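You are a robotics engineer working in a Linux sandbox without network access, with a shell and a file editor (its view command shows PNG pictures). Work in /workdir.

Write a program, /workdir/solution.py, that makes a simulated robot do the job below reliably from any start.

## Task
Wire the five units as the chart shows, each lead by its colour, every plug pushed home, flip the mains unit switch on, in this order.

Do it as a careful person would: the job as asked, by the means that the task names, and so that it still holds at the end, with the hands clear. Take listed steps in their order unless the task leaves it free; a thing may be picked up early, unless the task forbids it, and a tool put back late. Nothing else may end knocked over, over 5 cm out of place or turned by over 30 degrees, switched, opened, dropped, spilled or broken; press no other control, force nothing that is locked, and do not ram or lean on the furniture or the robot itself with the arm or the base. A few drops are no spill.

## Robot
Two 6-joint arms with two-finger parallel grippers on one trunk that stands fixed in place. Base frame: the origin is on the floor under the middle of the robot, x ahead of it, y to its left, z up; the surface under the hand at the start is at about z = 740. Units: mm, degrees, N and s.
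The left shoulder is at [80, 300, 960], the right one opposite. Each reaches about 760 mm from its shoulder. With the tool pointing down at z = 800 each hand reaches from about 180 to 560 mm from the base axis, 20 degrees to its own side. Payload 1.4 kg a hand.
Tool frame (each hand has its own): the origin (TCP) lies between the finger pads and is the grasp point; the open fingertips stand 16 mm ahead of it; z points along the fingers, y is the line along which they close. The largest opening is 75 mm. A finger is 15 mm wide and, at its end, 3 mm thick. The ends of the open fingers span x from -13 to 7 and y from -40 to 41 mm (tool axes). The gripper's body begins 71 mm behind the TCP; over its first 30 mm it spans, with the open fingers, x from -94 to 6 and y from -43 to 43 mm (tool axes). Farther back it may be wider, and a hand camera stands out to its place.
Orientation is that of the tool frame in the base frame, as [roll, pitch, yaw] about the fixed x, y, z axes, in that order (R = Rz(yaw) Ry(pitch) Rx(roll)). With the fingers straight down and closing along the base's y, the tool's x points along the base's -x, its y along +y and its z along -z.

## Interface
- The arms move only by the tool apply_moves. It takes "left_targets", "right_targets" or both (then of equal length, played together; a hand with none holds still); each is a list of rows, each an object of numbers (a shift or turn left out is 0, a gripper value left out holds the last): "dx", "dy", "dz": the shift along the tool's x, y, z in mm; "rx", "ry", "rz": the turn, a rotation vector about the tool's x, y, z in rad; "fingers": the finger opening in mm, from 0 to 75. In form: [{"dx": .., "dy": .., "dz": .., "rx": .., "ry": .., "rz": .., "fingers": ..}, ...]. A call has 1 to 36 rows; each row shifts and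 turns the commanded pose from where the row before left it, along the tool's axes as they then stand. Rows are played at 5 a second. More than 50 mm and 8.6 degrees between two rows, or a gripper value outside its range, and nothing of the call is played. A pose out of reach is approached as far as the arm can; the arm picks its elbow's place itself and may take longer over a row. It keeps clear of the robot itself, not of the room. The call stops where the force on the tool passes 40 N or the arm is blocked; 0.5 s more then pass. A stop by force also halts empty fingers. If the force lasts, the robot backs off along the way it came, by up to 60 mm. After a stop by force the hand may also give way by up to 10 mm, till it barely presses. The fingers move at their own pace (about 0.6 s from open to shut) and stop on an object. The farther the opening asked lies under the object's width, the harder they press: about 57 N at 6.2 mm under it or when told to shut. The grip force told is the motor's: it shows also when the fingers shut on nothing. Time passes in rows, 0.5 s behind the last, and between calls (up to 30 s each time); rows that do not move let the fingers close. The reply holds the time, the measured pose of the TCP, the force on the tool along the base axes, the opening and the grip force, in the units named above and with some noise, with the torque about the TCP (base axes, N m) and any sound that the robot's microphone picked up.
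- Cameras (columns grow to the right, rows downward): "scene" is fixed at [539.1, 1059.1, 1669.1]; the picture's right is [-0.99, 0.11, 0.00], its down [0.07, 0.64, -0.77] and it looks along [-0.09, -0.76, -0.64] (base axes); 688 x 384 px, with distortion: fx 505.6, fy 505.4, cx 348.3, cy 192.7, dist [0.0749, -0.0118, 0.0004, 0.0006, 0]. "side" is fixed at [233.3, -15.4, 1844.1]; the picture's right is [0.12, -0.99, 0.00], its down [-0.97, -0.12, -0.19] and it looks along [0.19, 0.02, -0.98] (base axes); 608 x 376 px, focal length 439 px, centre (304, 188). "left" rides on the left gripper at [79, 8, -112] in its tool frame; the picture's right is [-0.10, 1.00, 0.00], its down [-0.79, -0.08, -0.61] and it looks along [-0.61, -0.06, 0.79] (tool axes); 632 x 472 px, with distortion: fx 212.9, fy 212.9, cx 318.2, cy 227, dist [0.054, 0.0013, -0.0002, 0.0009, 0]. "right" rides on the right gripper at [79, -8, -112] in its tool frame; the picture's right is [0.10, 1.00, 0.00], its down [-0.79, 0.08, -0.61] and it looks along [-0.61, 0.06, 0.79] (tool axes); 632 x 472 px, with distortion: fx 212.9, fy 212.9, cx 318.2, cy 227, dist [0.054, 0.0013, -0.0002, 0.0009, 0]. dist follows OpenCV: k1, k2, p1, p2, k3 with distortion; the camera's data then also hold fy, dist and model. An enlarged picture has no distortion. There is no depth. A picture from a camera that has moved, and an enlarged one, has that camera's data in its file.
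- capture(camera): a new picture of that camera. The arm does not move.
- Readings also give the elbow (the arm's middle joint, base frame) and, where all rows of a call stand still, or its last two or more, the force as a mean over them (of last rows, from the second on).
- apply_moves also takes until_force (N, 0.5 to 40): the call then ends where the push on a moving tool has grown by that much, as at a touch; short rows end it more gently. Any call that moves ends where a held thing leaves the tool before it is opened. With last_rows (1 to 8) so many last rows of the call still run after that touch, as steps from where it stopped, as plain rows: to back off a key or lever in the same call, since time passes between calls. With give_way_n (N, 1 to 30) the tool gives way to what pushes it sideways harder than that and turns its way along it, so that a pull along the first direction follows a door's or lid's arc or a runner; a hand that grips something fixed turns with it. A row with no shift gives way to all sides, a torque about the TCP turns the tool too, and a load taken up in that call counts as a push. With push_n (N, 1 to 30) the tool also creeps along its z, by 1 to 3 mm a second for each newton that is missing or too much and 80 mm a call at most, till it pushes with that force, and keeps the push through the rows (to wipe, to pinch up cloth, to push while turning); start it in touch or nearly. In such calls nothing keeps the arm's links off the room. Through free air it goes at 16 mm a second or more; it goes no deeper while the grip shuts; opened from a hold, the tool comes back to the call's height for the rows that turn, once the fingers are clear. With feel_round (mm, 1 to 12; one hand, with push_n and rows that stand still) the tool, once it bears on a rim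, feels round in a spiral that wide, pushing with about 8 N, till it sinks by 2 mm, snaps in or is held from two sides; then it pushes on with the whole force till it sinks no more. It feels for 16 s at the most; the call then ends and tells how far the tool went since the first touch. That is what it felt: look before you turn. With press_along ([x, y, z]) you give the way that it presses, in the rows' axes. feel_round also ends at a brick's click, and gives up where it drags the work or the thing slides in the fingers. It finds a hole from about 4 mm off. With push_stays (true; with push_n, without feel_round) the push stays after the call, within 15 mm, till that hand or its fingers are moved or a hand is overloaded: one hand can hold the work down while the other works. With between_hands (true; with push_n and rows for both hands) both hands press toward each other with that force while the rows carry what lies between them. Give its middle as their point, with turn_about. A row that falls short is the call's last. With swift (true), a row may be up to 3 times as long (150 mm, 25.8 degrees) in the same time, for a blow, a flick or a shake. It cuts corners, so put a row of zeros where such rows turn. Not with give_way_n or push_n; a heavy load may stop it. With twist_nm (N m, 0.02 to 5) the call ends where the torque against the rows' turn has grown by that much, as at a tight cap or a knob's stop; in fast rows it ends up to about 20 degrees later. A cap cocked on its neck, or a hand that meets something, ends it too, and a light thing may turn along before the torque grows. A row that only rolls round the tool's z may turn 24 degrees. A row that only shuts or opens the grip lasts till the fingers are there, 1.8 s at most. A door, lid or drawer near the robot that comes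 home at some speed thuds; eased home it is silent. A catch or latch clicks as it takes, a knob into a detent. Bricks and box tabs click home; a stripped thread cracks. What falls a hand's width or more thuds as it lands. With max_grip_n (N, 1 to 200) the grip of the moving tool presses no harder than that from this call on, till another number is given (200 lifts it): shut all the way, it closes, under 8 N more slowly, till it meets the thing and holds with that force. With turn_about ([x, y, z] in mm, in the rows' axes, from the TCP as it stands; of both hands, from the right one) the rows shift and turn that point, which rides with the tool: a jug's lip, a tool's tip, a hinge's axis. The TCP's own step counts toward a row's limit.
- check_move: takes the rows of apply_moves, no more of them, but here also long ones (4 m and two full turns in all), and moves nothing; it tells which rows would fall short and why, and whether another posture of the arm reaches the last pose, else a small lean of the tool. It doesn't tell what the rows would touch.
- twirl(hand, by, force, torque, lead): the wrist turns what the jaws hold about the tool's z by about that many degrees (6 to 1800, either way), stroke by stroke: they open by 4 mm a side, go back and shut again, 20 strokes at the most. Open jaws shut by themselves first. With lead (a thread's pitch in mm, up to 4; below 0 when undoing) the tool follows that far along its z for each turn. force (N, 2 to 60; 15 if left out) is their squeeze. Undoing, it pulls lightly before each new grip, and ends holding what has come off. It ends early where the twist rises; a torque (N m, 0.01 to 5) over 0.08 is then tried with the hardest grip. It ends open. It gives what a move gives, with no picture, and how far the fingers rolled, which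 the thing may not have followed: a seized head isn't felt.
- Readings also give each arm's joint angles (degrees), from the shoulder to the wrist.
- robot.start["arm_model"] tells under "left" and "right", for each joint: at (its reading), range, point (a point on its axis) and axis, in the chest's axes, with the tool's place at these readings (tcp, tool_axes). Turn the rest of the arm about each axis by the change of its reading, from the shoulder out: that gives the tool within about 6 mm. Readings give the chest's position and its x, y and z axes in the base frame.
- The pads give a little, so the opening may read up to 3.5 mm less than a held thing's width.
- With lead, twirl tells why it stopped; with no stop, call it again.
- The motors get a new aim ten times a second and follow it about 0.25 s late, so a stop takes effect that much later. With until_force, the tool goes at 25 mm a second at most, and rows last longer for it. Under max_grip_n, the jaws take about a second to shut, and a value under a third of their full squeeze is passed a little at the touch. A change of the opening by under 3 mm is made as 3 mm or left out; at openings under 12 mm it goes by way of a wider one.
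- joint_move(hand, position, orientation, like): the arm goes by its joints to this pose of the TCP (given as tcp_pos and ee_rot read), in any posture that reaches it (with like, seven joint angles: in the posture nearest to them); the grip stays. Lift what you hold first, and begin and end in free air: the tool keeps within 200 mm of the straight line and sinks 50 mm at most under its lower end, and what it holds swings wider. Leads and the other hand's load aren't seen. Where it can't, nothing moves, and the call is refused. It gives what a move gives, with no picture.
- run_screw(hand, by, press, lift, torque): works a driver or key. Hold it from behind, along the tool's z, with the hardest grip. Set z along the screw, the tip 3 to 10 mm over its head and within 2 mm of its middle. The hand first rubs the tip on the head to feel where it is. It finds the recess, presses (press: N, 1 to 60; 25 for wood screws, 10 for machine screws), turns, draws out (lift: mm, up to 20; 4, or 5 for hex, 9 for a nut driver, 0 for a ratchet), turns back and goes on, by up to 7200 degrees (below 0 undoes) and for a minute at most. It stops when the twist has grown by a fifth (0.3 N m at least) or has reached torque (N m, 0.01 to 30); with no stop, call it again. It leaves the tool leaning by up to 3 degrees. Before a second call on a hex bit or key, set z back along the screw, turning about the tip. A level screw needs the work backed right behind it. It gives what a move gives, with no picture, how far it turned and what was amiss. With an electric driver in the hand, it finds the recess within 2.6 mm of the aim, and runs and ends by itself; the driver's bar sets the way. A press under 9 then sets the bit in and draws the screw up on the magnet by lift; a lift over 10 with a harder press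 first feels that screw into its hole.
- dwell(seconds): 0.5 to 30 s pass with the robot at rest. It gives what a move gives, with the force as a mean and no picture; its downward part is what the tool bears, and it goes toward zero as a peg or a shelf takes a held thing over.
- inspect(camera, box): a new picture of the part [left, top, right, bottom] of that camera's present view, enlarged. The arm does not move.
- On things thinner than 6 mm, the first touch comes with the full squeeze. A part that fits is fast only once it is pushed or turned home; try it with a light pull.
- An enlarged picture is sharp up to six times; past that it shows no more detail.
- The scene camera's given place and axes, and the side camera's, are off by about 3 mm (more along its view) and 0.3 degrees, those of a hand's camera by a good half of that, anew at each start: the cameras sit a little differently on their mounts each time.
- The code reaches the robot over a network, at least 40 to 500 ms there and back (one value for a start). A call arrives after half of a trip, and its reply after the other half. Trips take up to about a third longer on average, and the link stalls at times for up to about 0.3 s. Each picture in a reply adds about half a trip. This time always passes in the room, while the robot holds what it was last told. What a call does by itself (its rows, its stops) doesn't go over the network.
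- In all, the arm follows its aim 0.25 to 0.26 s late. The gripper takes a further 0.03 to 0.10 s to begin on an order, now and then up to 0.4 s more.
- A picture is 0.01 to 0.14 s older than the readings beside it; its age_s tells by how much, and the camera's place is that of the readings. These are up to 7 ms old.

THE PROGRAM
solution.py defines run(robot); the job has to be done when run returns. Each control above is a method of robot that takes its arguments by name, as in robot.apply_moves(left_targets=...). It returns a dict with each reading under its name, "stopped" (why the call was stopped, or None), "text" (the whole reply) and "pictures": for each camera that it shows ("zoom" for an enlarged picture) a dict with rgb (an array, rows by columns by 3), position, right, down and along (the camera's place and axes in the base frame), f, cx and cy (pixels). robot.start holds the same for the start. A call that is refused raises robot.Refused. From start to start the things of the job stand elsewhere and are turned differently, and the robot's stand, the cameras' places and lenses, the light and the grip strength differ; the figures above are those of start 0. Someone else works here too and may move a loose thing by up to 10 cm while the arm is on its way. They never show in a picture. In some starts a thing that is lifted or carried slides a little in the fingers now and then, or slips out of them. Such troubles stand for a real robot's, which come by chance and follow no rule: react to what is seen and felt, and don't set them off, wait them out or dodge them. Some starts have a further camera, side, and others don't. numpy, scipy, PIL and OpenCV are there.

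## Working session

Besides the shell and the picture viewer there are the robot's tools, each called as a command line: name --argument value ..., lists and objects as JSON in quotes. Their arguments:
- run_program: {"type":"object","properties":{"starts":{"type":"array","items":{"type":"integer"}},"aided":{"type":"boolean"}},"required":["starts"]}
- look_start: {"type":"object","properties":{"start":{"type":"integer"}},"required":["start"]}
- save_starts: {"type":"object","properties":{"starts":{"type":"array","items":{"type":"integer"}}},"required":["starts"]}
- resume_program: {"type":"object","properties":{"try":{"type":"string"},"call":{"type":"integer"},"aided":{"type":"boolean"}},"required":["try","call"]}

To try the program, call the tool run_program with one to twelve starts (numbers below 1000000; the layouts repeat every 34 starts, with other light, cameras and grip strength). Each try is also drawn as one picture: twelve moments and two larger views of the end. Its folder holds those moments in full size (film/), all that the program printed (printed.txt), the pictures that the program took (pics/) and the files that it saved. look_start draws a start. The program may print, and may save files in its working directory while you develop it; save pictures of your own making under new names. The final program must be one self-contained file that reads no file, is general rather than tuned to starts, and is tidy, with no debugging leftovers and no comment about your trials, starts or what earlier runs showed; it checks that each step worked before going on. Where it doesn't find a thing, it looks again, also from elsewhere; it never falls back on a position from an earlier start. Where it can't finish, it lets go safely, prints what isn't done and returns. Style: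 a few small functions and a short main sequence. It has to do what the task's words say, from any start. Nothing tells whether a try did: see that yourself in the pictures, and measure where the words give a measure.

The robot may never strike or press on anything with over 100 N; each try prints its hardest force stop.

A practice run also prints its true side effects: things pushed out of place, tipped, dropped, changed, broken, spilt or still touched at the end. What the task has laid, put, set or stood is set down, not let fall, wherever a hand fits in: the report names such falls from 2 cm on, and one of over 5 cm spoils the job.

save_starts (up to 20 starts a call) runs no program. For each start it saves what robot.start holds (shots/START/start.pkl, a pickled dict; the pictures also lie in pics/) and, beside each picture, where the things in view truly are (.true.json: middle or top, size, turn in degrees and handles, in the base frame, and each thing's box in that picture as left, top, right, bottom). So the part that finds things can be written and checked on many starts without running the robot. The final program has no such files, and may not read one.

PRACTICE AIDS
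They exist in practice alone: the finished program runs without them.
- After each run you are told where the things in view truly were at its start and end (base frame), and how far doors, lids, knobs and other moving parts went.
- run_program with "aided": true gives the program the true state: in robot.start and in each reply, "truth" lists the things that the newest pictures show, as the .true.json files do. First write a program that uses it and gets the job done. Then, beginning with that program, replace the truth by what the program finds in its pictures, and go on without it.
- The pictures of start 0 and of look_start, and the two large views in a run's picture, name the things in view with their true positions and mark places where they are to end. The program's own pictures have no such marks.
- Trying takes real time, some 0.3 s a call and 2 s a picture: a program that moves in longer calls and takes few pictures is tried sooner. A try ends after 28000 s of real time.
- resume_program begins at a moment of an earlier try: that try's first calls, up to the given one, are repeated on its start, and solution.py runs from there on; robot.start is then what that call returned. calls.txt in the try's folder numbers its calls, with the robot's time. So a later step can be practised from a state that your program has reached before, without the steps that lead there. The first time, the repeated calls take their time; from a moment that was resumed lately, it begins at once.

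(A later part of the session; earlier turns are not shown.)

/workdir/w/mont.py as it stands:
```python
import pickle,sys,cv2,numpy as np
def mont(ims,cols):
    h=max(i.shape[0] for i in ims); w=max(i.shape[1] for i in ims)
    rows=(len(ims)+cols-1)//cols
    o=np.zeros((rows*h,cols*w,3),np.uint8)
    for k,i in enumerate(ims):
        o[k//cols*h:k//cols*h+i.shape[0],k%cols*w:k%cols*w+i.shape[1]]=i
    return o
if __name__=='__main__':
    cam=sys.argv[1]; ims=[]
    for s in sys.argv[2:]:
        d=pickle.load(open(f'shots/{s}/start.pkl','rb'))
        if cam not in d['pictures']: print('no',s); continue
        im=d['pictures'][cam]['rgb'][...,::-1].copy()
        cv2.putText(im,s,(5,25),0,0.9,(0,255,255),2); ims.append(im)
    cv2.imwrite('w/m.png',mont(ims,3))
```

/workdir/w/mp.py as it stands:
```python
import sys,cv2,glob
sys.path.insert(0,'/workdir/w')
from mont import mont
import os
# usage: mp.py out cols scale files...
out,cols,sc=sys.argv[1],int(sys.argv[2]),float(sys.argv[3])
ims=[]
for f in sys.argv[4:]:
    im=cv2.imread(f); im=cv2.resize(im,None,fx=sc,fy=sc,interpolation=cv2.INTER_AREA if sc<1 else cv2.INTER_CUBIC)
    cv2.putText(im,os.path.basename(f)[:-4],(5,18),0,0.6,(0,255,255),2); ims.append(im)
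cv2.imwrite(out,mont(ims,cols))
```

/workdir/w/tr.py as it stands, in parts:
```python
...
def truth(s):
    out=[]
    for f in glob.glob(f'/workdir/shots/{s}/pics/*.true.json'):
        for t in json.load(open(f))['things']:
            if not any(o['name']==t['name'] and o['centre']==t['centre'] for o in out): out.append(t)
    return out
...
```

View /workdir/w/m.png

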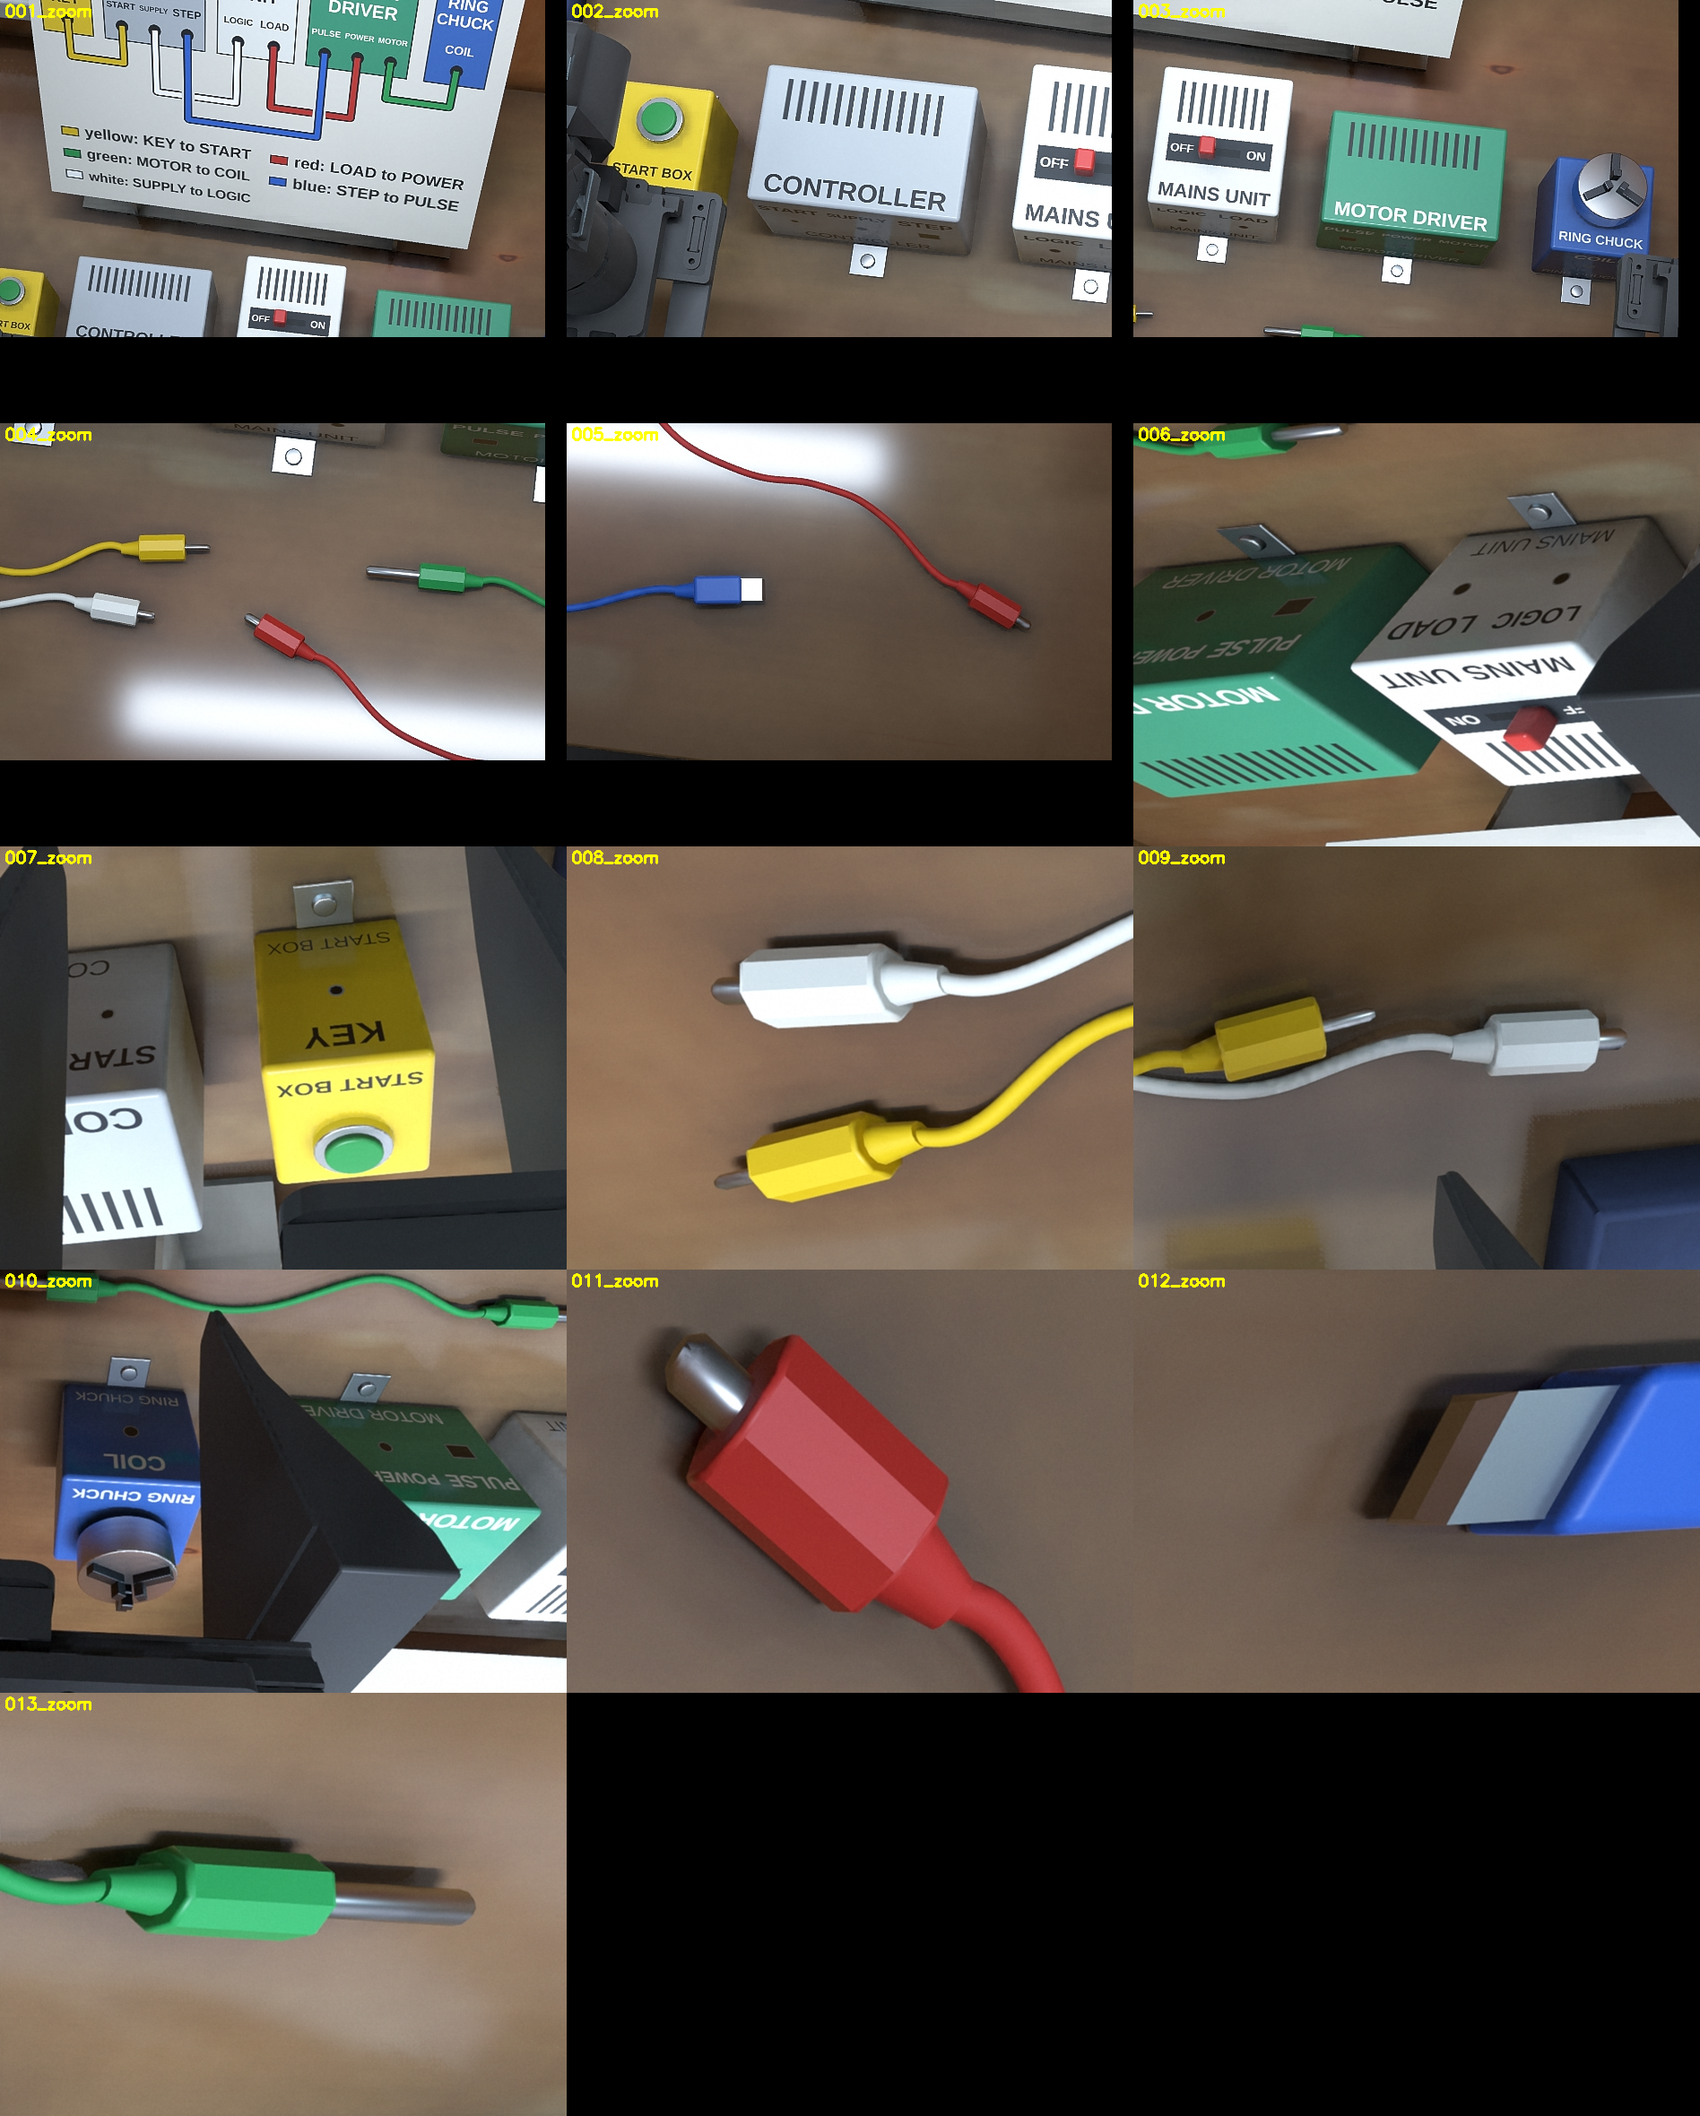

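```bash
cd /workdir; ls runs/004_start0/pics/; python3 w/mp.py w/m2.png 2 1 $(ls runs/004_start0/pics/*.png | grep -v /000_ | head -4)
```

```text
000_left.json
000_left.png
000_right.json
000_right.png
000_scene.json
000_scene.png
000_side.json
000_side.png
130_zoom.json
130_zoom.png
131_left.json
131_left.png
132_zoom.json
132_zoom.png
134_zoom.json
134_zoom.png
135_left.json
135_left.png
```

View /workdir/w/m2.png

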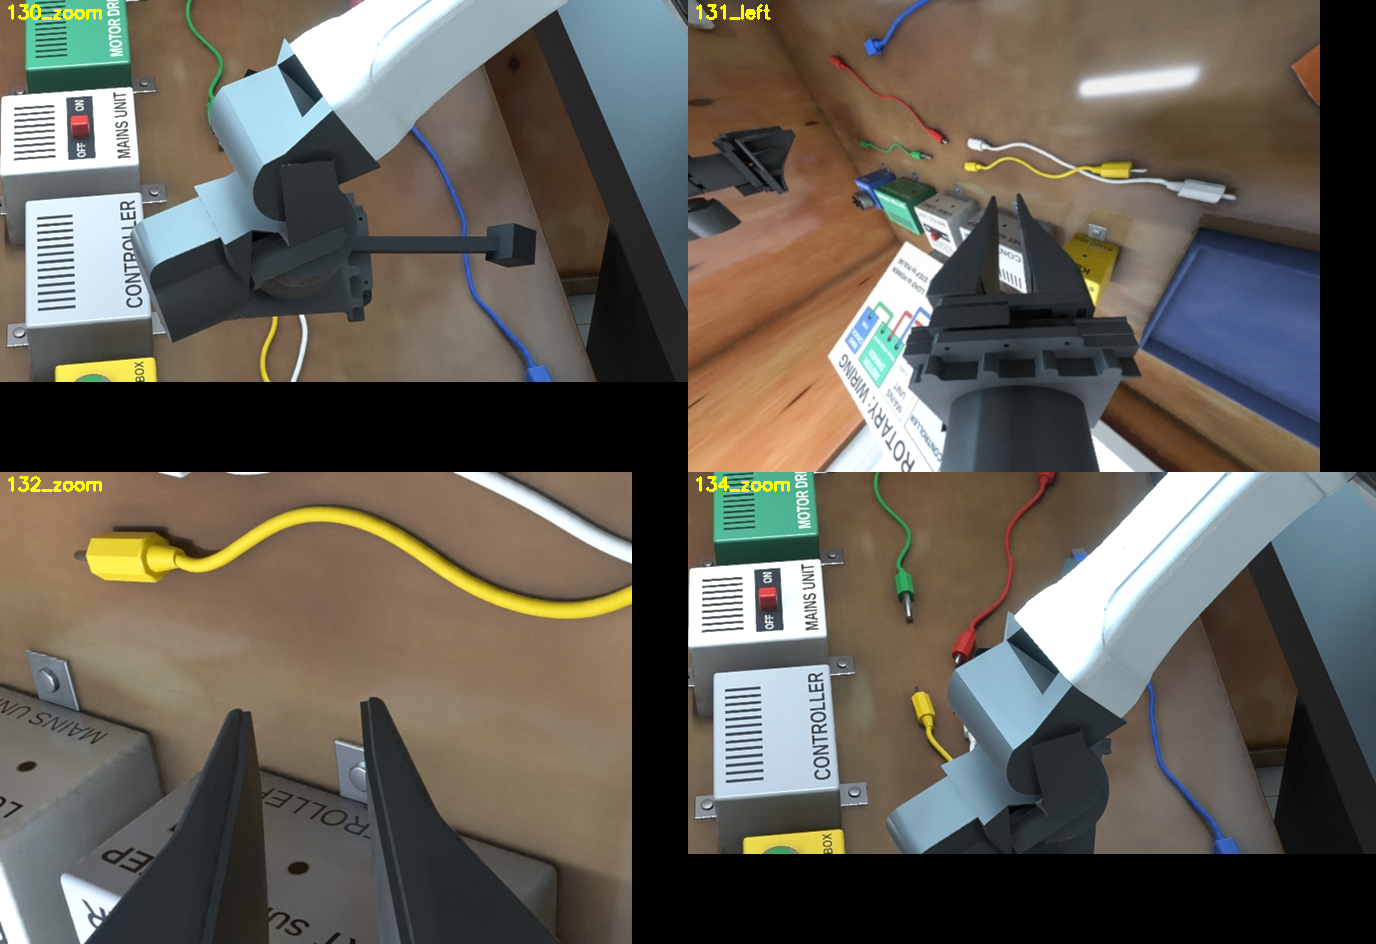

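```bash
cd /workdir; cat > w/kin.py <<'E'
import numpy as np, pickle
from scipy.spatial.transform import Rotation as Rot
np.set_printoptions(precision=2,suppress=True,linewidth=200)
def frame(R=None,p=(0,0,0)):
    T=np.eye(4); T[:3,3]=p
    if R is not None: T[:3,:3]=R
    return T
def rotm(v): return Rot.from_rotvec(v).as_matrix()
def rotv(R): return Rot.from_matrix(R).as_rotvec()
def diff(A,B): return np.r_[A[:3,3]-B[:3,3],rotv(A[:3,:3]@B[:3,:3].T)]
J6=[0,1,3,4,5,6]
class Kin:
    def __init__(s,start,hand):
        m=start['arm_model'][hand]; c=np.array(start['chest position'])
        s.q0=np.radians(m['at'])[J6]; s.lo,s.hi=np.radians(m['range'])[J6].T
        s.pt=np.array(m['point'])[J6]+c; s.ax=np.array(m['axis'])[J6]; s.ax/=np.linalg.norm(s.ax,axis=1)[:,None]
        s.T0=frame(Rot.from_matrix(np.array(m['tool_axes']).T).as_matrix(),np.array(m['tcp'])+c)
    def fk(s,q,jac=False):
        T=np.eye(4); A=[];P=[]
        for a,p,d in zip(s.ax,s.pt,q-s.q0):
            A.append(T[:3,:3]@a); P.append(T[:3,:3]@p+T[:3,3])
            R=rotm(a*d); T=T@frame(R,p-R@p)
        T=T@s.T0
        if not jac: return T
        A=np.array(A);P=np.array(P)
        return T,np.r_[np.cross(A,T[:3,3]-P).T,A.T],P
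    def ik(s,T,q=None):
        q=(s.q0 if q is None else q).copy(); W=np.array([1,1,1,200,200,200.])
        for i in range(60):
            Tc,J,_=s.fk(q,True); e=diff(T,Tc)*W; J=J*W[:,None]
            if np.linalg.norm(e)<0.01: break
            d=np.linalg.solve(J.T@J+25*np.eye(6),J.T@e); d*=min(1,0.3/np.abs(d).max())
            q=np.clip(q+d,s.lo,s.hi)
        return q,np.linalg.norm(e)
DOWN=np.diag([-1.,1,-1])
def grip(yaw,tilt): return rotm([0,0,np.radians(yaw)])@rotm([0,-np.radians(tilt),0])@DOWN
E
cat > w/reach.py <<'E'
import sys; sys.path.insert(0,'w')
from kin import *; from tr import truth
st=pickle.load(open('shots/0/start.pkl','rb'))
K={h:Kin(st,h) for h in ('left','right')}
print(K['left'].fk(np.radians([-15.3, 35.5, 85.3, 71.9, 52.5, -20.0]))[:3,3], grip(0,30)[:,2])
for tilt in (20,30,40):
    print('tilt',tilt)
    for y in (280,170,70,0,-50,-100,-200):
        q,e=K['left'].ik(frame(grip(0,tilt),[520,y,775])); print(' ins',y,np.degrees(q),round(e,1))
    bad=0;tot=0;ms=[]
    for s in range(34):
        for t in truth(s):
            if 'plug' in t['name']:
                res=[]
                for h in K:
                    q,e=K[h].ik(frame(grip(t['yaw']+90,tilt),np.array(t['centre'])+[0,0,8]))
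                    m=np.degrees(np.minimum(q-K[h].lo,K[h].hi-q)); res.append((m.min() if e<1 else -e,m.argmin()))
                ms.append((t['name'][0],t['centre'][1]>0,abs(t['yaw'])<90,res[0][0],res[1][0]))
                if max(res)[0]<3: print('  bad',s,t['name'],t['centre'],t['yaw'],res)
    for c in 'ygwrb':
        for left in (True,False):
            a=np.array([m[3:] for m in ms if m[0]==c and m[2]==left]); print(' ',c,'+y' if left else '-y','L',np.percentile(a[:,0],[0,10,50]),'R',np.percentile(a[:,1],[0,10,50]))
E
python3 w/reach.py
```

```text
[398.88 300.07 900.42] [ 0.5   0.   -0.87]
tilt 20
 ins 280 [ 2.57 44.49 90.98 24.55 90.88  2.42] 0.0
 ins 170 [16.3  48.18 83.98 28.58 95.51 15.37] 0.0
 ins 70 [27.36 56.88 67.22 37.99 99.04 25.93] 0.0
 ins 0 [ 34.02  68.53  44.28  50.41 101.03  32.39] 0.0
 ins -50 [ 38.22  86.57   8.05  69.06 102.21  36.46] 12.8
 ins -100 [ 41.97  86.43   9.07  67.84 103.18  40.04] 41.5
 ins -200 [ 48.28  86.53  10.23  65.12 104.59  45.98] 102.9
  bad 0 red plug [299.0, -210.0, 747.0] 155.0 [(np.float64(-1.6772789804849257), np.int64(2)), (np.float64(-75.83673518370645), np.int64(5))]
  bad 1 blue plug [328.0, 240.0, 747.0] 13.0 [(np.float64(-7.1604024734345515), np.int64(5)), (np.float64(-33.57146050040834), np.int64(2))]
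  bad 3 blue plug [350.0, -209.0, 747.0] 170.0 [(np.float64(-17.90312685482422), np.int64(2)), (np.float64(-12.59485718239381), np.int64(5))]
  bad 10 blue plug [204.0, 271.0, 747.0] 10.0 [(np.float64(-1.0740013135883177), np.int64(5)), (np.float64(-14.503307943681058), np.int64(2))]
  bad 14 white plug [349.0, 217.0, 747.0] 8.0 [(np.float64(0.0), np.int64(5)), (np.float64(-22.578675152043722), np.int64(2))]
  bad 17 white plug [385.0, 246.0, 747.0] 13.0 [(np.float64(1.7087136985381466), np.int64(5)), (np.float64(-56.35426567685517), np.int64(2))]
  bad 24 red plug [483.0, 98.0, 747.0] -2.0 [(np.float64(1.3403162500137558), np.int64(5)), (np.float64(-16.83034742863592), np.int64(2))]
  bad 26 white plug [332.0, 293.0, 747.0] 21.0 [(np.float64(1.1393063473216694), np.int64(5)), (np.float64(-78.33277327314264), np.int64(2))]
  bad 30 red plug [314.0, -225.0, 747.0] 163.0 [(np.float64(-18.221640861372837), np.int64(2)), (np.float64(-34.927575327544055), np.int64(5))]
  bad 32 yellow plug [354.0, 278.0, 747.0] 24.0 [(np.float64(-15.939369825378014), np.int64(5)), (np.float64(-77.26083264748644), np.int64(2))]
  y +y L [-102.81   10.78   23.27] R [-205.06 -192.75 -114.92]
  y -y L [32.44 41.92 53.62] R [-157.75 -112.2   -77.43]
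  g +y L [-183.29 -143.43  -64.41] R [22.66 35.07 49.23]
  g -y L [-286.86 -225.57 -136.82] R [ 8.16 13.65 23.84]
  w +y L [-81.69   1.31  22.14] R [-208.72 -176.44  -97.63]
  w -y L [42.84 45.86 56.64] R [-146.64 -129.57  -66.23]
  r +y L [-200.32 -176.2  -100.53] R [-16.83  35.4   55.39]
  r -y L [-290.42 -152.81  -76.44] R [-82.47 -34.61  19.44]
  b +y L [-124.29  -71.25    0.8 ] R [-63.41 -42.88  44.19]
  b -y L [-90.08 -40.29  53.65] R [-135.51 -102.1   -26.38]
tilt 30
 ins 280 [  2.75  38.57 104.97   6.49  91.38   2.39] 0.0
 ins 170 [17.39 42.   98.38 10.76 98.6  15.18] 0.0
 ins 70 [ 29.    49.68  83.49  20.04 104.03  25.64] 0.0
 ins 0 [ 35.86  58.47  66.23  30.22 107.04  32.05] 0.0
 ins -50 [ 40.15  68.37  46.54  41.28 108.81  36.15] 0.0
 ins -100 [ 43.94  82.06  19.19  55.75 110.28  39.76] 14.3
 ins -200 [ 50.25  82.79  19.19  54.84 112.37  45.44] 80.9
  bad 0 blue plug [243.0, 293.0, 747.0] 8.0 [(np.float64(1.5835724647015628), np.int64(5)), (np.float64(-10.11298022906033), np.int64(2))]
  bad 1 blue plug [328.0, 240.0, 747.0] 13.0 [(np.float64(-33.213101139056626), np.int64(5)), (np.float64(-4.666285026033868), np.int64(2))]
  bad 3 red plug [293.0, -307.0, 747.0] 161.0 [(np.float64(-47.711505211939176), np.int64(2)), (np.float64(-9.543371695769746), np.int64(5))]
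  bad 7 red plug [410.0, -295.0, 747.0] 160.0 [(np.float64(-86.51343294735987), np.int64(2)), (np.float64(-10.313427801589006), np.int64(5))]
  bad 8 blue plug [363.0, 231.0, 747.0] 8.0 [(np.float64(-13.343259207272409), np.int64(5)), (np.float64(-11.309833174334768), np.int64(2))]
  bad 14 yellow plug [465.0, 164.0, 747.0] 2.0 [(np.float64(-5.0019366519551385), np.int64(5)), (np.float64(-19.23058042179685), np.int64(2))]
  bad 17 green plug [419.0, -194.0, 747.0] -180.0 [(np.float64(-10.247155302511073), np.int64(2)), (np.float64(2.073644644052914), np.int64(5))]
  bad 17 white plug [385.0, 246.0, 747.0] 13.0 [(np.float64(-17.570729407592957), np.int64(5)), (np.float64(-36.44822080792847), np.int64(2))]
  bad 18 blue plug [232.0, 290.0, 747.0] 8.0 [(np.float64(-1.2958264231059227), np.int64(5)), (np.float64(-4.606363541189154), np.int64(2))]
  bad 24 red plug [475.0, -171.0, 747.0] 178.0 [(np.float64(-30.438559554979555), np.int64(2)), (np.float64(0.04499786214861729), np.int64(5))]
  bad 26 white plug [332.0, 293.0, 747.0] 21.0 [(np.float64(-22.747891580391684), np.int64(5)), (np.float64(-54.605791908700894), np.int64(2))]
  bad 28 red plug [214.0, -307.0, 747.0] 162.0 [(np.float64(-18.237111913615543), np.int64(2)), (np.float64(-20.359275117782047), np.int64(5))]
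  bad 32 yellow plug [354.0, 278.0, 747.0] 24.0 [(np.float64(-40.35756432714713), np.int64(5)), (np.float64(-54.94166369083346), np.int64(2))]
  y +y L [-116.68    4.57   18.03] R [-172.71 -157.3   -83.08]
  y -y L [27.71 43.24 56.5 ] R [-169.59 -138.9  -100.67]
  g +y L [-201.42 -156.3   -81.35] R [17.88 30.93 57.38]
  g -y L [-247.51 -196.62  -98.31] R [ 1.82  7.8  18.85]
  w +y L [-102.48  -21.19   16.07] R [-178.5  -153.02  -69.54]
  w -y L [40.61 44.75 61.4 ] R [-163.58 -147.63  -82.94]
  r +y L [-208.24 -186.88 -116.04] R [12.59 30.93 54.63]
  r -y L [-250.9  -109.12  -47.89] R [-103.85  -60.63   15.01]
  b +y L [-137.43  -90.75  -26.43] R [-45.93 -10.95  59.58]
  b -y L [-56.89   0.59  61.56] R [-147.96 -119.45  -49.45]
tilt 40
 ins 280 [  2.95  35.19 116.92 -12.07  91.9    2.26] 0.0
 ins 170 [ 18.57  38.35 110.47  -7.32 101.81  14.44] 0.0
 ins 70 [ 30.73  45.33  96.36   2.51 109.18  24.49] 0.0
 ins 0 [ 37.79  52.92  81.07  12.47 113.2   30.72] 0.0
 ins -50 [ 42.14  60.43  65.92  21.75 115.55  34.73] 0.0
 ins -100 [ 45.96  72.09  42.36  35.3  117.52  38.39] 0.0
 ins -200 [ 52.21  81.55  24.2   44.89 120.27  43.85] 56.6
  bad 2 green plug [448.0, -219.0, 747.0] 176.0 [(np.float64(-20.639018396388398), np.int64(2)), (np.float64(-13.532438329845332), np.int64(5))]
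  bad 3 green plug [465.0, -238.0, 747.0] 177.0 [(np.float64(-38.55621629265577), np.int64(2)), (np.float64(1.0292184958300266), np.int64(5))]
  bad 3 red plug [293.0, -307.0, 747.0] 161.0 [(np.float64(-21.367906210358505), np.int64(2)), (np.float64(-41.89477909331248), np.int64(5))]
  bad 4 white plug [345.0, 296.0, 747.0] 5.0 [(np.float64(2.8268326643451474), np.int64(5)), (np.float64(-18.841044516869484), np.int64(2))]
  bad 7 red plug [410.0, -295.0, 747.0] 160.0 [(np.float64(-69.30694942326005), np.int64(2)), (np.float64(-36.36702100388439), np.int64(5))]
  bad 8 green plug [390.0, -294.0, 747.0] 171.0 [(np.float64(-43.73319645926539), np.int64(2)), (np.float64(0.2774050465036039), np.int64(5))]
  bad 9 white plug [360.0, 304.0, 747.0] 8.0 [(np.float64(2.0288461558502506), np.int64(5)), (np.float64(-36.39255837398104), np.int64(2))]
  bad 10 yellow plug [381.0, 294.0, 747.0] 7.0 [(np.float64(2.0795943456449435), np.int64(5)), (np.float64(-37.77237179434505), np.int64(2))]
  bad 12 white plug [323.0, 302.0, 747.0] 6.0 [(np.float64(1.7767353090498237), np.int64(5)), (np.float64(-16.23720917587876), np.int64(2))]
  bad 13 white plug [344.0, 353.0, 747.0] 19.0 [(np.float64(0.15939440085373976), np.int64(5)), (np.float64(-79.27476032723258), np.int64(2))]
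  bad 15 red plug [280.0, -322.0, 747.0] 167.0 [(np.float64(-20.68770498473754), np.int64(2)), (np.float64(-11.007238207120805), np.int64(5))]
  bad 17 white plug [385.0, 246.0, 747.0] 13.0 [(np.float64(-44.0914617664462), np.int64(5)), (np.float64(-12.737957033157455), np.int64(2))]
  bad 20 red plug [354.0, -286.0, 747.0] 172.0 [(np.float64(-19.562590035573642), np.int64(2)), (np.float64(-7.237200787894852), np.int64(5))]
  bad 21 yellow plug [408.0, 252.0, 747.0] 6.0 [(np.float64(-10.915914628715782), np.int64(5)), (np.float64(-19.90068735484921), np.int64(2))]
  bad 24 red plug [475.0, -171.0, 747.0] 178.0 [(np.float64(-4.373730633436108), np.int64(2)), (np.float64(-23.423843854936603), np.int64(5))]
  bad 24 blue plug [271.0, 321.0, 747.0] 12.0 [(np.float64(-10.288058564818945), np.int64(5)), (np.float64(-15.004102177061544), np.int64(2))]
  bad 25 green plug [437.0, -230.0, 747.0] -180.0 [(np.float64(-14.828555496577106), np.int64(2)), (np.float64(1.611816757923185), np.int64(5))]
  bad 26 white plug [332.0, 293.0, 747.0] 21.0 [(np.float64(-51.55206114658213), np.int64(5)), (np.float64(-26.965699120082558), np.int64(2))]
  bad 30 green plug [451.0, -231.0, 747.0] -180.0 [(np.float64(-22.602690730437377), np.int64(2)), (np.float64(2.590136850028042), np.int64(5))]
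  bad 32 yellow plug [354.0, 278.0, 747.0] 24.0 [(np.float64(-66.68253973213531), np.int64(5)), (np.float64(-35.19796752775249), np.int64(2))]
  bad 33 yellow plug [462.0, 256.0, 747.0] 4.0 [(np.float64(2.5298013284192646), np.int64(5)), (np.float64(-49.42039947075811), np.int64(2))]
  y +y L [-177.31   -9.75   11.72] R [-137.89 -121.6   -52.52]
  y -y L [22.17 40.36 51.74] R [-184.34 -150.64 -121.3 ]
  g +y L [-205.55 -171.94 -103.63] R [12.11 26.15 52.44]
  g -y L [-205.75 -162.11  -72.03] R [-19.85   0.5   12.85]
  w +y L [-123.17  -49.31    8.65] R [-146.1  -118.13  -43.66]
  w -y L [35.49 40.94 53.95] R [-185.16 -165.99 -113.05]
  r +y L [-219.91 -197.54 -142.64] R [ 5.18 25.72 50.33]
  r -y L [-215.34  -83.02  -15.77] R [-124.71  -87.35    7.84]
  b +y L [-151.09 -111.25  -59.13] R [-15.    46.18  59.66]
  b -y L [-21.79  46.07  61.22] R [-160.5  -136.96  -74.33]
```

```bash
cd /workdir; cat > w/dev.py <<'E'
import time
LOG=[]
class Logged:
    """records every call"""
    def __init__(s,robot): s.r=robot; s.start=robot.start; s.Refused=robot.Refused; s.tag=''
    def __getattr__(s,n):
        def f(**k):
            r=getattr(s.r,n)(**k)
            LOG.append(dict(call=n,args=k,tag=s.tag,reply={a:b for a,b in r.items()}))
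            return r
        return f
def save_log(robot):
    out=[]
    for l in [dict(call='start',args={},tag='',reply=robot.start)]+LOG:
        r=dict(l['reply']); r['pictures']={k:{**v,'rgb':cv2.imencode('.jpg',v['rgb'],[1,97,cv2.IMWRITE_JPEG_SAMPLING_FACTOR,cv2.IMWRITE_JPEG_SAMPLING_FACTOR_444])[1]} for k,v in r.get('pictures',{}).items()}
        out.append({**l,'reply':r})
    pickle.dump(out,open('log.pkl','wb'))
def pose(r,h): return frame(Rot.from_euler('xyz',r[h+'_ee_rot'],degrees=True).as_matrix(),r[h+'_tcp_pos'])
def show(tag,r,h='left'):
    print(tag,r['clock'],r[h+'_tcp_pos'],r[h+'_ee_rot'],'F',r[h+'_ft_force'],r[h+'_wrist_torque'],r[h+'_joint angles'],r[h+'_width'],r['stopped'])
def proj(pic,P):
    d=np.array(P)-pic['position']; z=d@pic['along']
    return np.array([pic['cx']+pic['f']*(d@pic['right'])/z,pic['cy']+pic['f']*(d@pic['down'])/z])
def jm(robot,h,T):
    return robot.joint_move(hand=h,position=T[:3,3].tolist(),orientation=Rot.from_matrix(T[:3,:3]).as_euler('xyz',degrees=True).tolist())
def row(A,B,**k):
    D=np.linalg.inv(A)@B
    return dict(zip(('dx','dy','dz','rx','ry','rz'),map(float,[*D[:3,3],*rotv(D[:3,:3])])),**k)
E
cat > w/e2.py <<'E'
def run(robot):
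    robot=Logged(robot)
    sc=robot.start['pictures']['scene']
    robot.apply_moves(left_targets=[dict(fingers=14)])
    T=frame(rotm([np.radians(40),0,0])@DOWN,[400,330,900]); r=jm(robot,'left',T); show('side',r); print(r['text'])
    c=proj(sc,[400,280,950]); robot.inspect(camera='scene',box=[int(c[0]-100),int(c[1]-60),int(c[0]+100),int(c[1]+60)])
    c=proj(sc,[415,320,920]); robot.inspect(camera='scene',box=[int(c[0]-57),int(c[1]-32),int(c[0]+57),int(c[1]+32)])
    robot.apply_moves(left_targets=[dict(fingers=75)],right_targets=[dict(fingers=75)])
    for h,ys in (('left',(275,165,40)),('right',(-205,-85,40))):
        for tilt,x,z in ((25,490,830),(40,480,790)):
            for y in ys:
                T=frame(grip(0,tilt),[x,y,z]); robot.tag=(h,T)
                r=jm(robot,h,T); show((x,y,z,tilt),r,h)
                p=robot.capture(camera=h)['pictures'][h]
                c=proj(p,[530,y,775]); robot.inspect(camera=h,box=[int(c[0]-100),int(c[1]-75),int(c[0]+100),int(c[1]+75)])
        jm(robot,h,frame(DOWN,[400,330 if h=='left' else -300,900]))
    save_log(robot)
E
(echo "import cv2"; cat w/kin.py w/dev.py w/e2.py) > solution.py
```

```text
(no output)
```

run_program --starts '[0]'

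```text
start 0: the program ran to its end; ended at 25 s after 43 calls; force stops 0; side effects: none; picture: runs/005_start0/film.png
truly, at the start (base frame, mm): yellow lead middle [439.0, 217.0, 744.0]; yellow plug middle [424.0, 330.0, 747.0], turned 8.0 degrees; yellow plug middle [454.0, 105.0, 747.0], turned -172.0 degrees; green lead middle [457.0, -172.0, 744.0]; green plug middle [455.0, -41.0, 747.0], turned 1.0 degrees; green plug middle [459.0, -303.0, 747.0], turned -179.0 degrees; white lead middle [425.0, 263.0, 743.0]; white plug middle [434.0, 397.0, 747.0], turned -4.0 degrees; white plug middle [416.0, 128.0, 747.0], turned 176.0 degrees; red lead middle [356.0, -87.0, 743.0]; red plug middle [412.0, 35.0, 747.0], turned -25.0 degrees; red plug middle [299.0, -210.0, 747.0], turned 155.0 degrees; blue lead middle [267.0, 116.0, 743.0]; blue plug middle [243.0, 293.0, 747.0], turned 8.0 degrees; blue plug middle [290.0, -60.0, 747.0], turned -172.0 degrees; mains unit switch middle [573.0, 49.0, 828.0], slid to 0.0 (shut 0.0, open 18.0)
truly, at the end (base frame, mm): yellow lead middle [439.0, 217.0, 744.0]; yellow plug middle [424.0, 330.0, 747.0], turned 8.0 degrees; yellow plug middle [454.0, 105.0, 747.0], turned -172.0 degrees; green lead middle [457.0, -172.0, 744.0]; green plug middle [455.0, -41.0, 747.0], turned 1.0 degrees; green plug middle [459.0, -303.0, 747.0], turned -179.0 degrees; white lead middle [425.0, 263.0, 743.0]; white plug middle [434.0, 397.0, 747.0], turned -4.0 degrees; white plug middle [416.0, 128.0, 747.0], turned 176.0 degrees; red lead middle [356.0, -87.0, 743.0]; red plug middle [412.0, 35.0, 747.0], turned -25.0 degrees; red plug middle [299.0, -210.0, 747.0], turned 155.0 degrees; blue lead middle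 [267.0, 116.0, 743.0]; blue plug middle [243.0, 293.0, 747.0], turned 8.0 degrees; blue plug middle [290.0, -60.0, 747.0], turned -172.0 degrees; mains unit switch middle [573.0, 49.0, 828.0], slid to 0.0 (shut 0.0, open 18.0)
truly, parts that move: mains unit switch slides from 0 (shut) to 18 (open) mm: 0 at the start, 0 to 0 on the way, 0 at the end
.9, -0.3]
left_wrist_torque: [-0.09, -0.05, -0.03]
left_width: 14.4
left_grip_force: 0.2
left_joint angles: [11.1, 32.4, 0.0, 89.9, 66.4, 128.5, 14.3]
left_elbow: [218.1, 269.1, 1183.1]
right_tcp_pos: [397.8, -299.5, 884.6]
right_ee_rot: [-179.4, 0.3, -179.2]
right_ft_force: [0.5, -0.5, 0.1]
right_wrist_torque: [0.0, 0.03, 0.0]
right_width: 74.9
right_grip_force: 0.1
right_joint angles: [0.4, 26.7, 0.0, 93.4, 59.6, 90.6, -0.4]
right_elbow: [198.0, -299.2, 1196.0]
chest position: [0.0, -0.0, 960.1]
chest axes: [[1.0, 0.0, 0.0], [0.0, 1.0, 0.0], [0.0, 0.0, 1.0]]
(490, 275, 830, 25) 5.0 [487.5, 273.7, 822.4] [179.6, 23.8, 179.9] F [-0.5, -1.2, -0.4] [0.04, -0.02, 0.06] [3.9, 30.5, 0.0, 103.6, 22.2, 91.9, 3.5] 74.9 None
(490, 165, 830, 25) 6.3 [490.2, 163.0, 834.6] [-179.4, 25.8, 179.5] F [-6.1, 1.9, 0.5] [-0.06, -0.08, -0.07] [18.8, 32.7, 0.0, 97.3, 25.2, 97.3, 16.5] 74.9 None
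(490, 40, 830, 25) 7.8 [489.4, 38.4, 834.5] [-179.3, 25.4, 179.6] F [-6.0, 4.2, -0.5] [-0.07, -0.03, -0.04] [33.1, 44.8, 0.0, 76.3, 36.7, 102.8, 30.0] 74.9 None
(480, 275, 790, 40) 9.5 [479.7, 274.4, 785.6] [179.7, 39.0, -180.0] F [4.1, -1.4, -2.3] [0.04, 0.0, 0.08] [4.3, 27.6, 0.0, 126.4, -12.9, 93.0, 3.4] 74.9 None
(480, 165, 790, 40) 10.9 [481.8, 163.5, 795.4] [-179.4, 41.0, -179.9] F [-2.7, 0.7, 0.6] [-0.02, -0.05, -0.07] [21.3, 29.6, 0.0, 120.5, -9.4, 103.2, 16.4] 74.9 None
(480, 40, 790, 40) 12.3 [479.8, 38.7, 794.1] [-179.4, 40.4, 180.0] F [-5.0, 3.6, 1.1] [-0.08, -0.06, -0.06] [36.9, 39.8, 0.0, 101.1, 4.4, 112.4, 29.7] 74.9 None
(490, -205, 830, 25) 15.0 [491.5, -203.4, 836.2] [179.7, 25.4, -179.7] F [-3.2, -1.1, 1.9] [0.03, 0.02, 0.08] [13.4, 30.9, 0.0, 99.9, 24.4, 95.3, 11.9] 74.9 None
(490, -85, 830, 25) 16.4 [488.9, -80.6, 834.9] [179.2, 25.4, -179.5] F [-0.7, 0.2, -0.3] [0.02, 0.01, 0.05] [28.6, 39.6, 0.0, 85.4, 31.9, 100.9, 25.7] 74.9 None
(490, 40, 830, 25) 17.9 [489.9, 40.4, 835.6] [179.1, 25.2, -179.9] F [-5.3, -4.6, 0.3] [0.06, -0.03, 0.04] [40.3, 58.8, 0.0, 50.1, 50.8, 105.2, 37.3] 74.9 None
(480, -205, 790, 40) 20.0 [479.9, -205.1, 785.7] [-179.8, 39.1, 179.6] F [4.1, 1.2, -1.9] [-0.05, 0.01, -0.03] [15.4, 29.5, 0.0, 122.9, -10.3, 100.1, 12.4] 74.9 None
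(480, -85, 790, 40) 21.3 [479.8, -84.5, 793.4] [179.2, 40.1, 180.0] F [-3.0, -3.4, 1.0] [0.1, -0.02, 0.08] [31.6, 35.5, 0.0, 109.4, -0.9, 109.0, 25.1] 74.9 None
(480, 40, 790, 40) 22.8 [479.2, 40.5, 793.8] [179.3, 39.9, -179.8] F [-5.3, -5.5, 0.5] [0.07, 0.0, 0.07] [44.4, 50.0, 0.0, 81.5, 17.1, 116.0, 36.5] 74.9 None
```

```bash
cd /workdir; ls runs/005_start0/ runs/005_start0/pics | tr '\n' ' '; f=($(ls runs/005_start0/pics/*.png | grep -v /000_)); python3 w/mp.py w/m2.png 3 0.9 ${f[0]} ${f[1]} ${f[4]} ${f[5]} ${f[7]} ${f[10]} ${f[11]} ${f[15]} ${f[17]}
```

```text
runs/005_start0/: calls.txt film film.png log.pkl pics printed.txt solution.py  runs/005_start0/pics: 000_left.json 000_left.png 000_right.json 000_right.png 000_scene.json 000_scene.png 000_side.json 000_side.png 003_zoom.json 003_zoom.png 004_zoom.json 004_zoom.png 007_left.json 007_left.png 009_zoom.json 009_zoom.png 011_left.json 011_left.png 012_zoom.json 012_zoom.png 014_left.json 014_left.png 015_zoom.json 015_zoom.png 017_left.json 017_left.png 018_zoom.json 018_zoom.png 021_left.json 021_left.png 022_zoom.json 022_zoom.png 024_left.json 024_left.png 025_zoom.json 025_zoom.png 028_right.json 028_right.png 029_zoom.json 029_zoom.png 032_right.json 032_right.png 033_zoom.json 033_zoom.png 035_right.json 035_right.png 036_zoom.json 036_zoom.png 038_right.json 038_right.png 039_zoom.json 039_zoom.png 041_right.json 041_right.png 043_zoom.json 043_zoom.png 045_right.json 045_right.png 046_zoom.json 046_zoom.png 
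```

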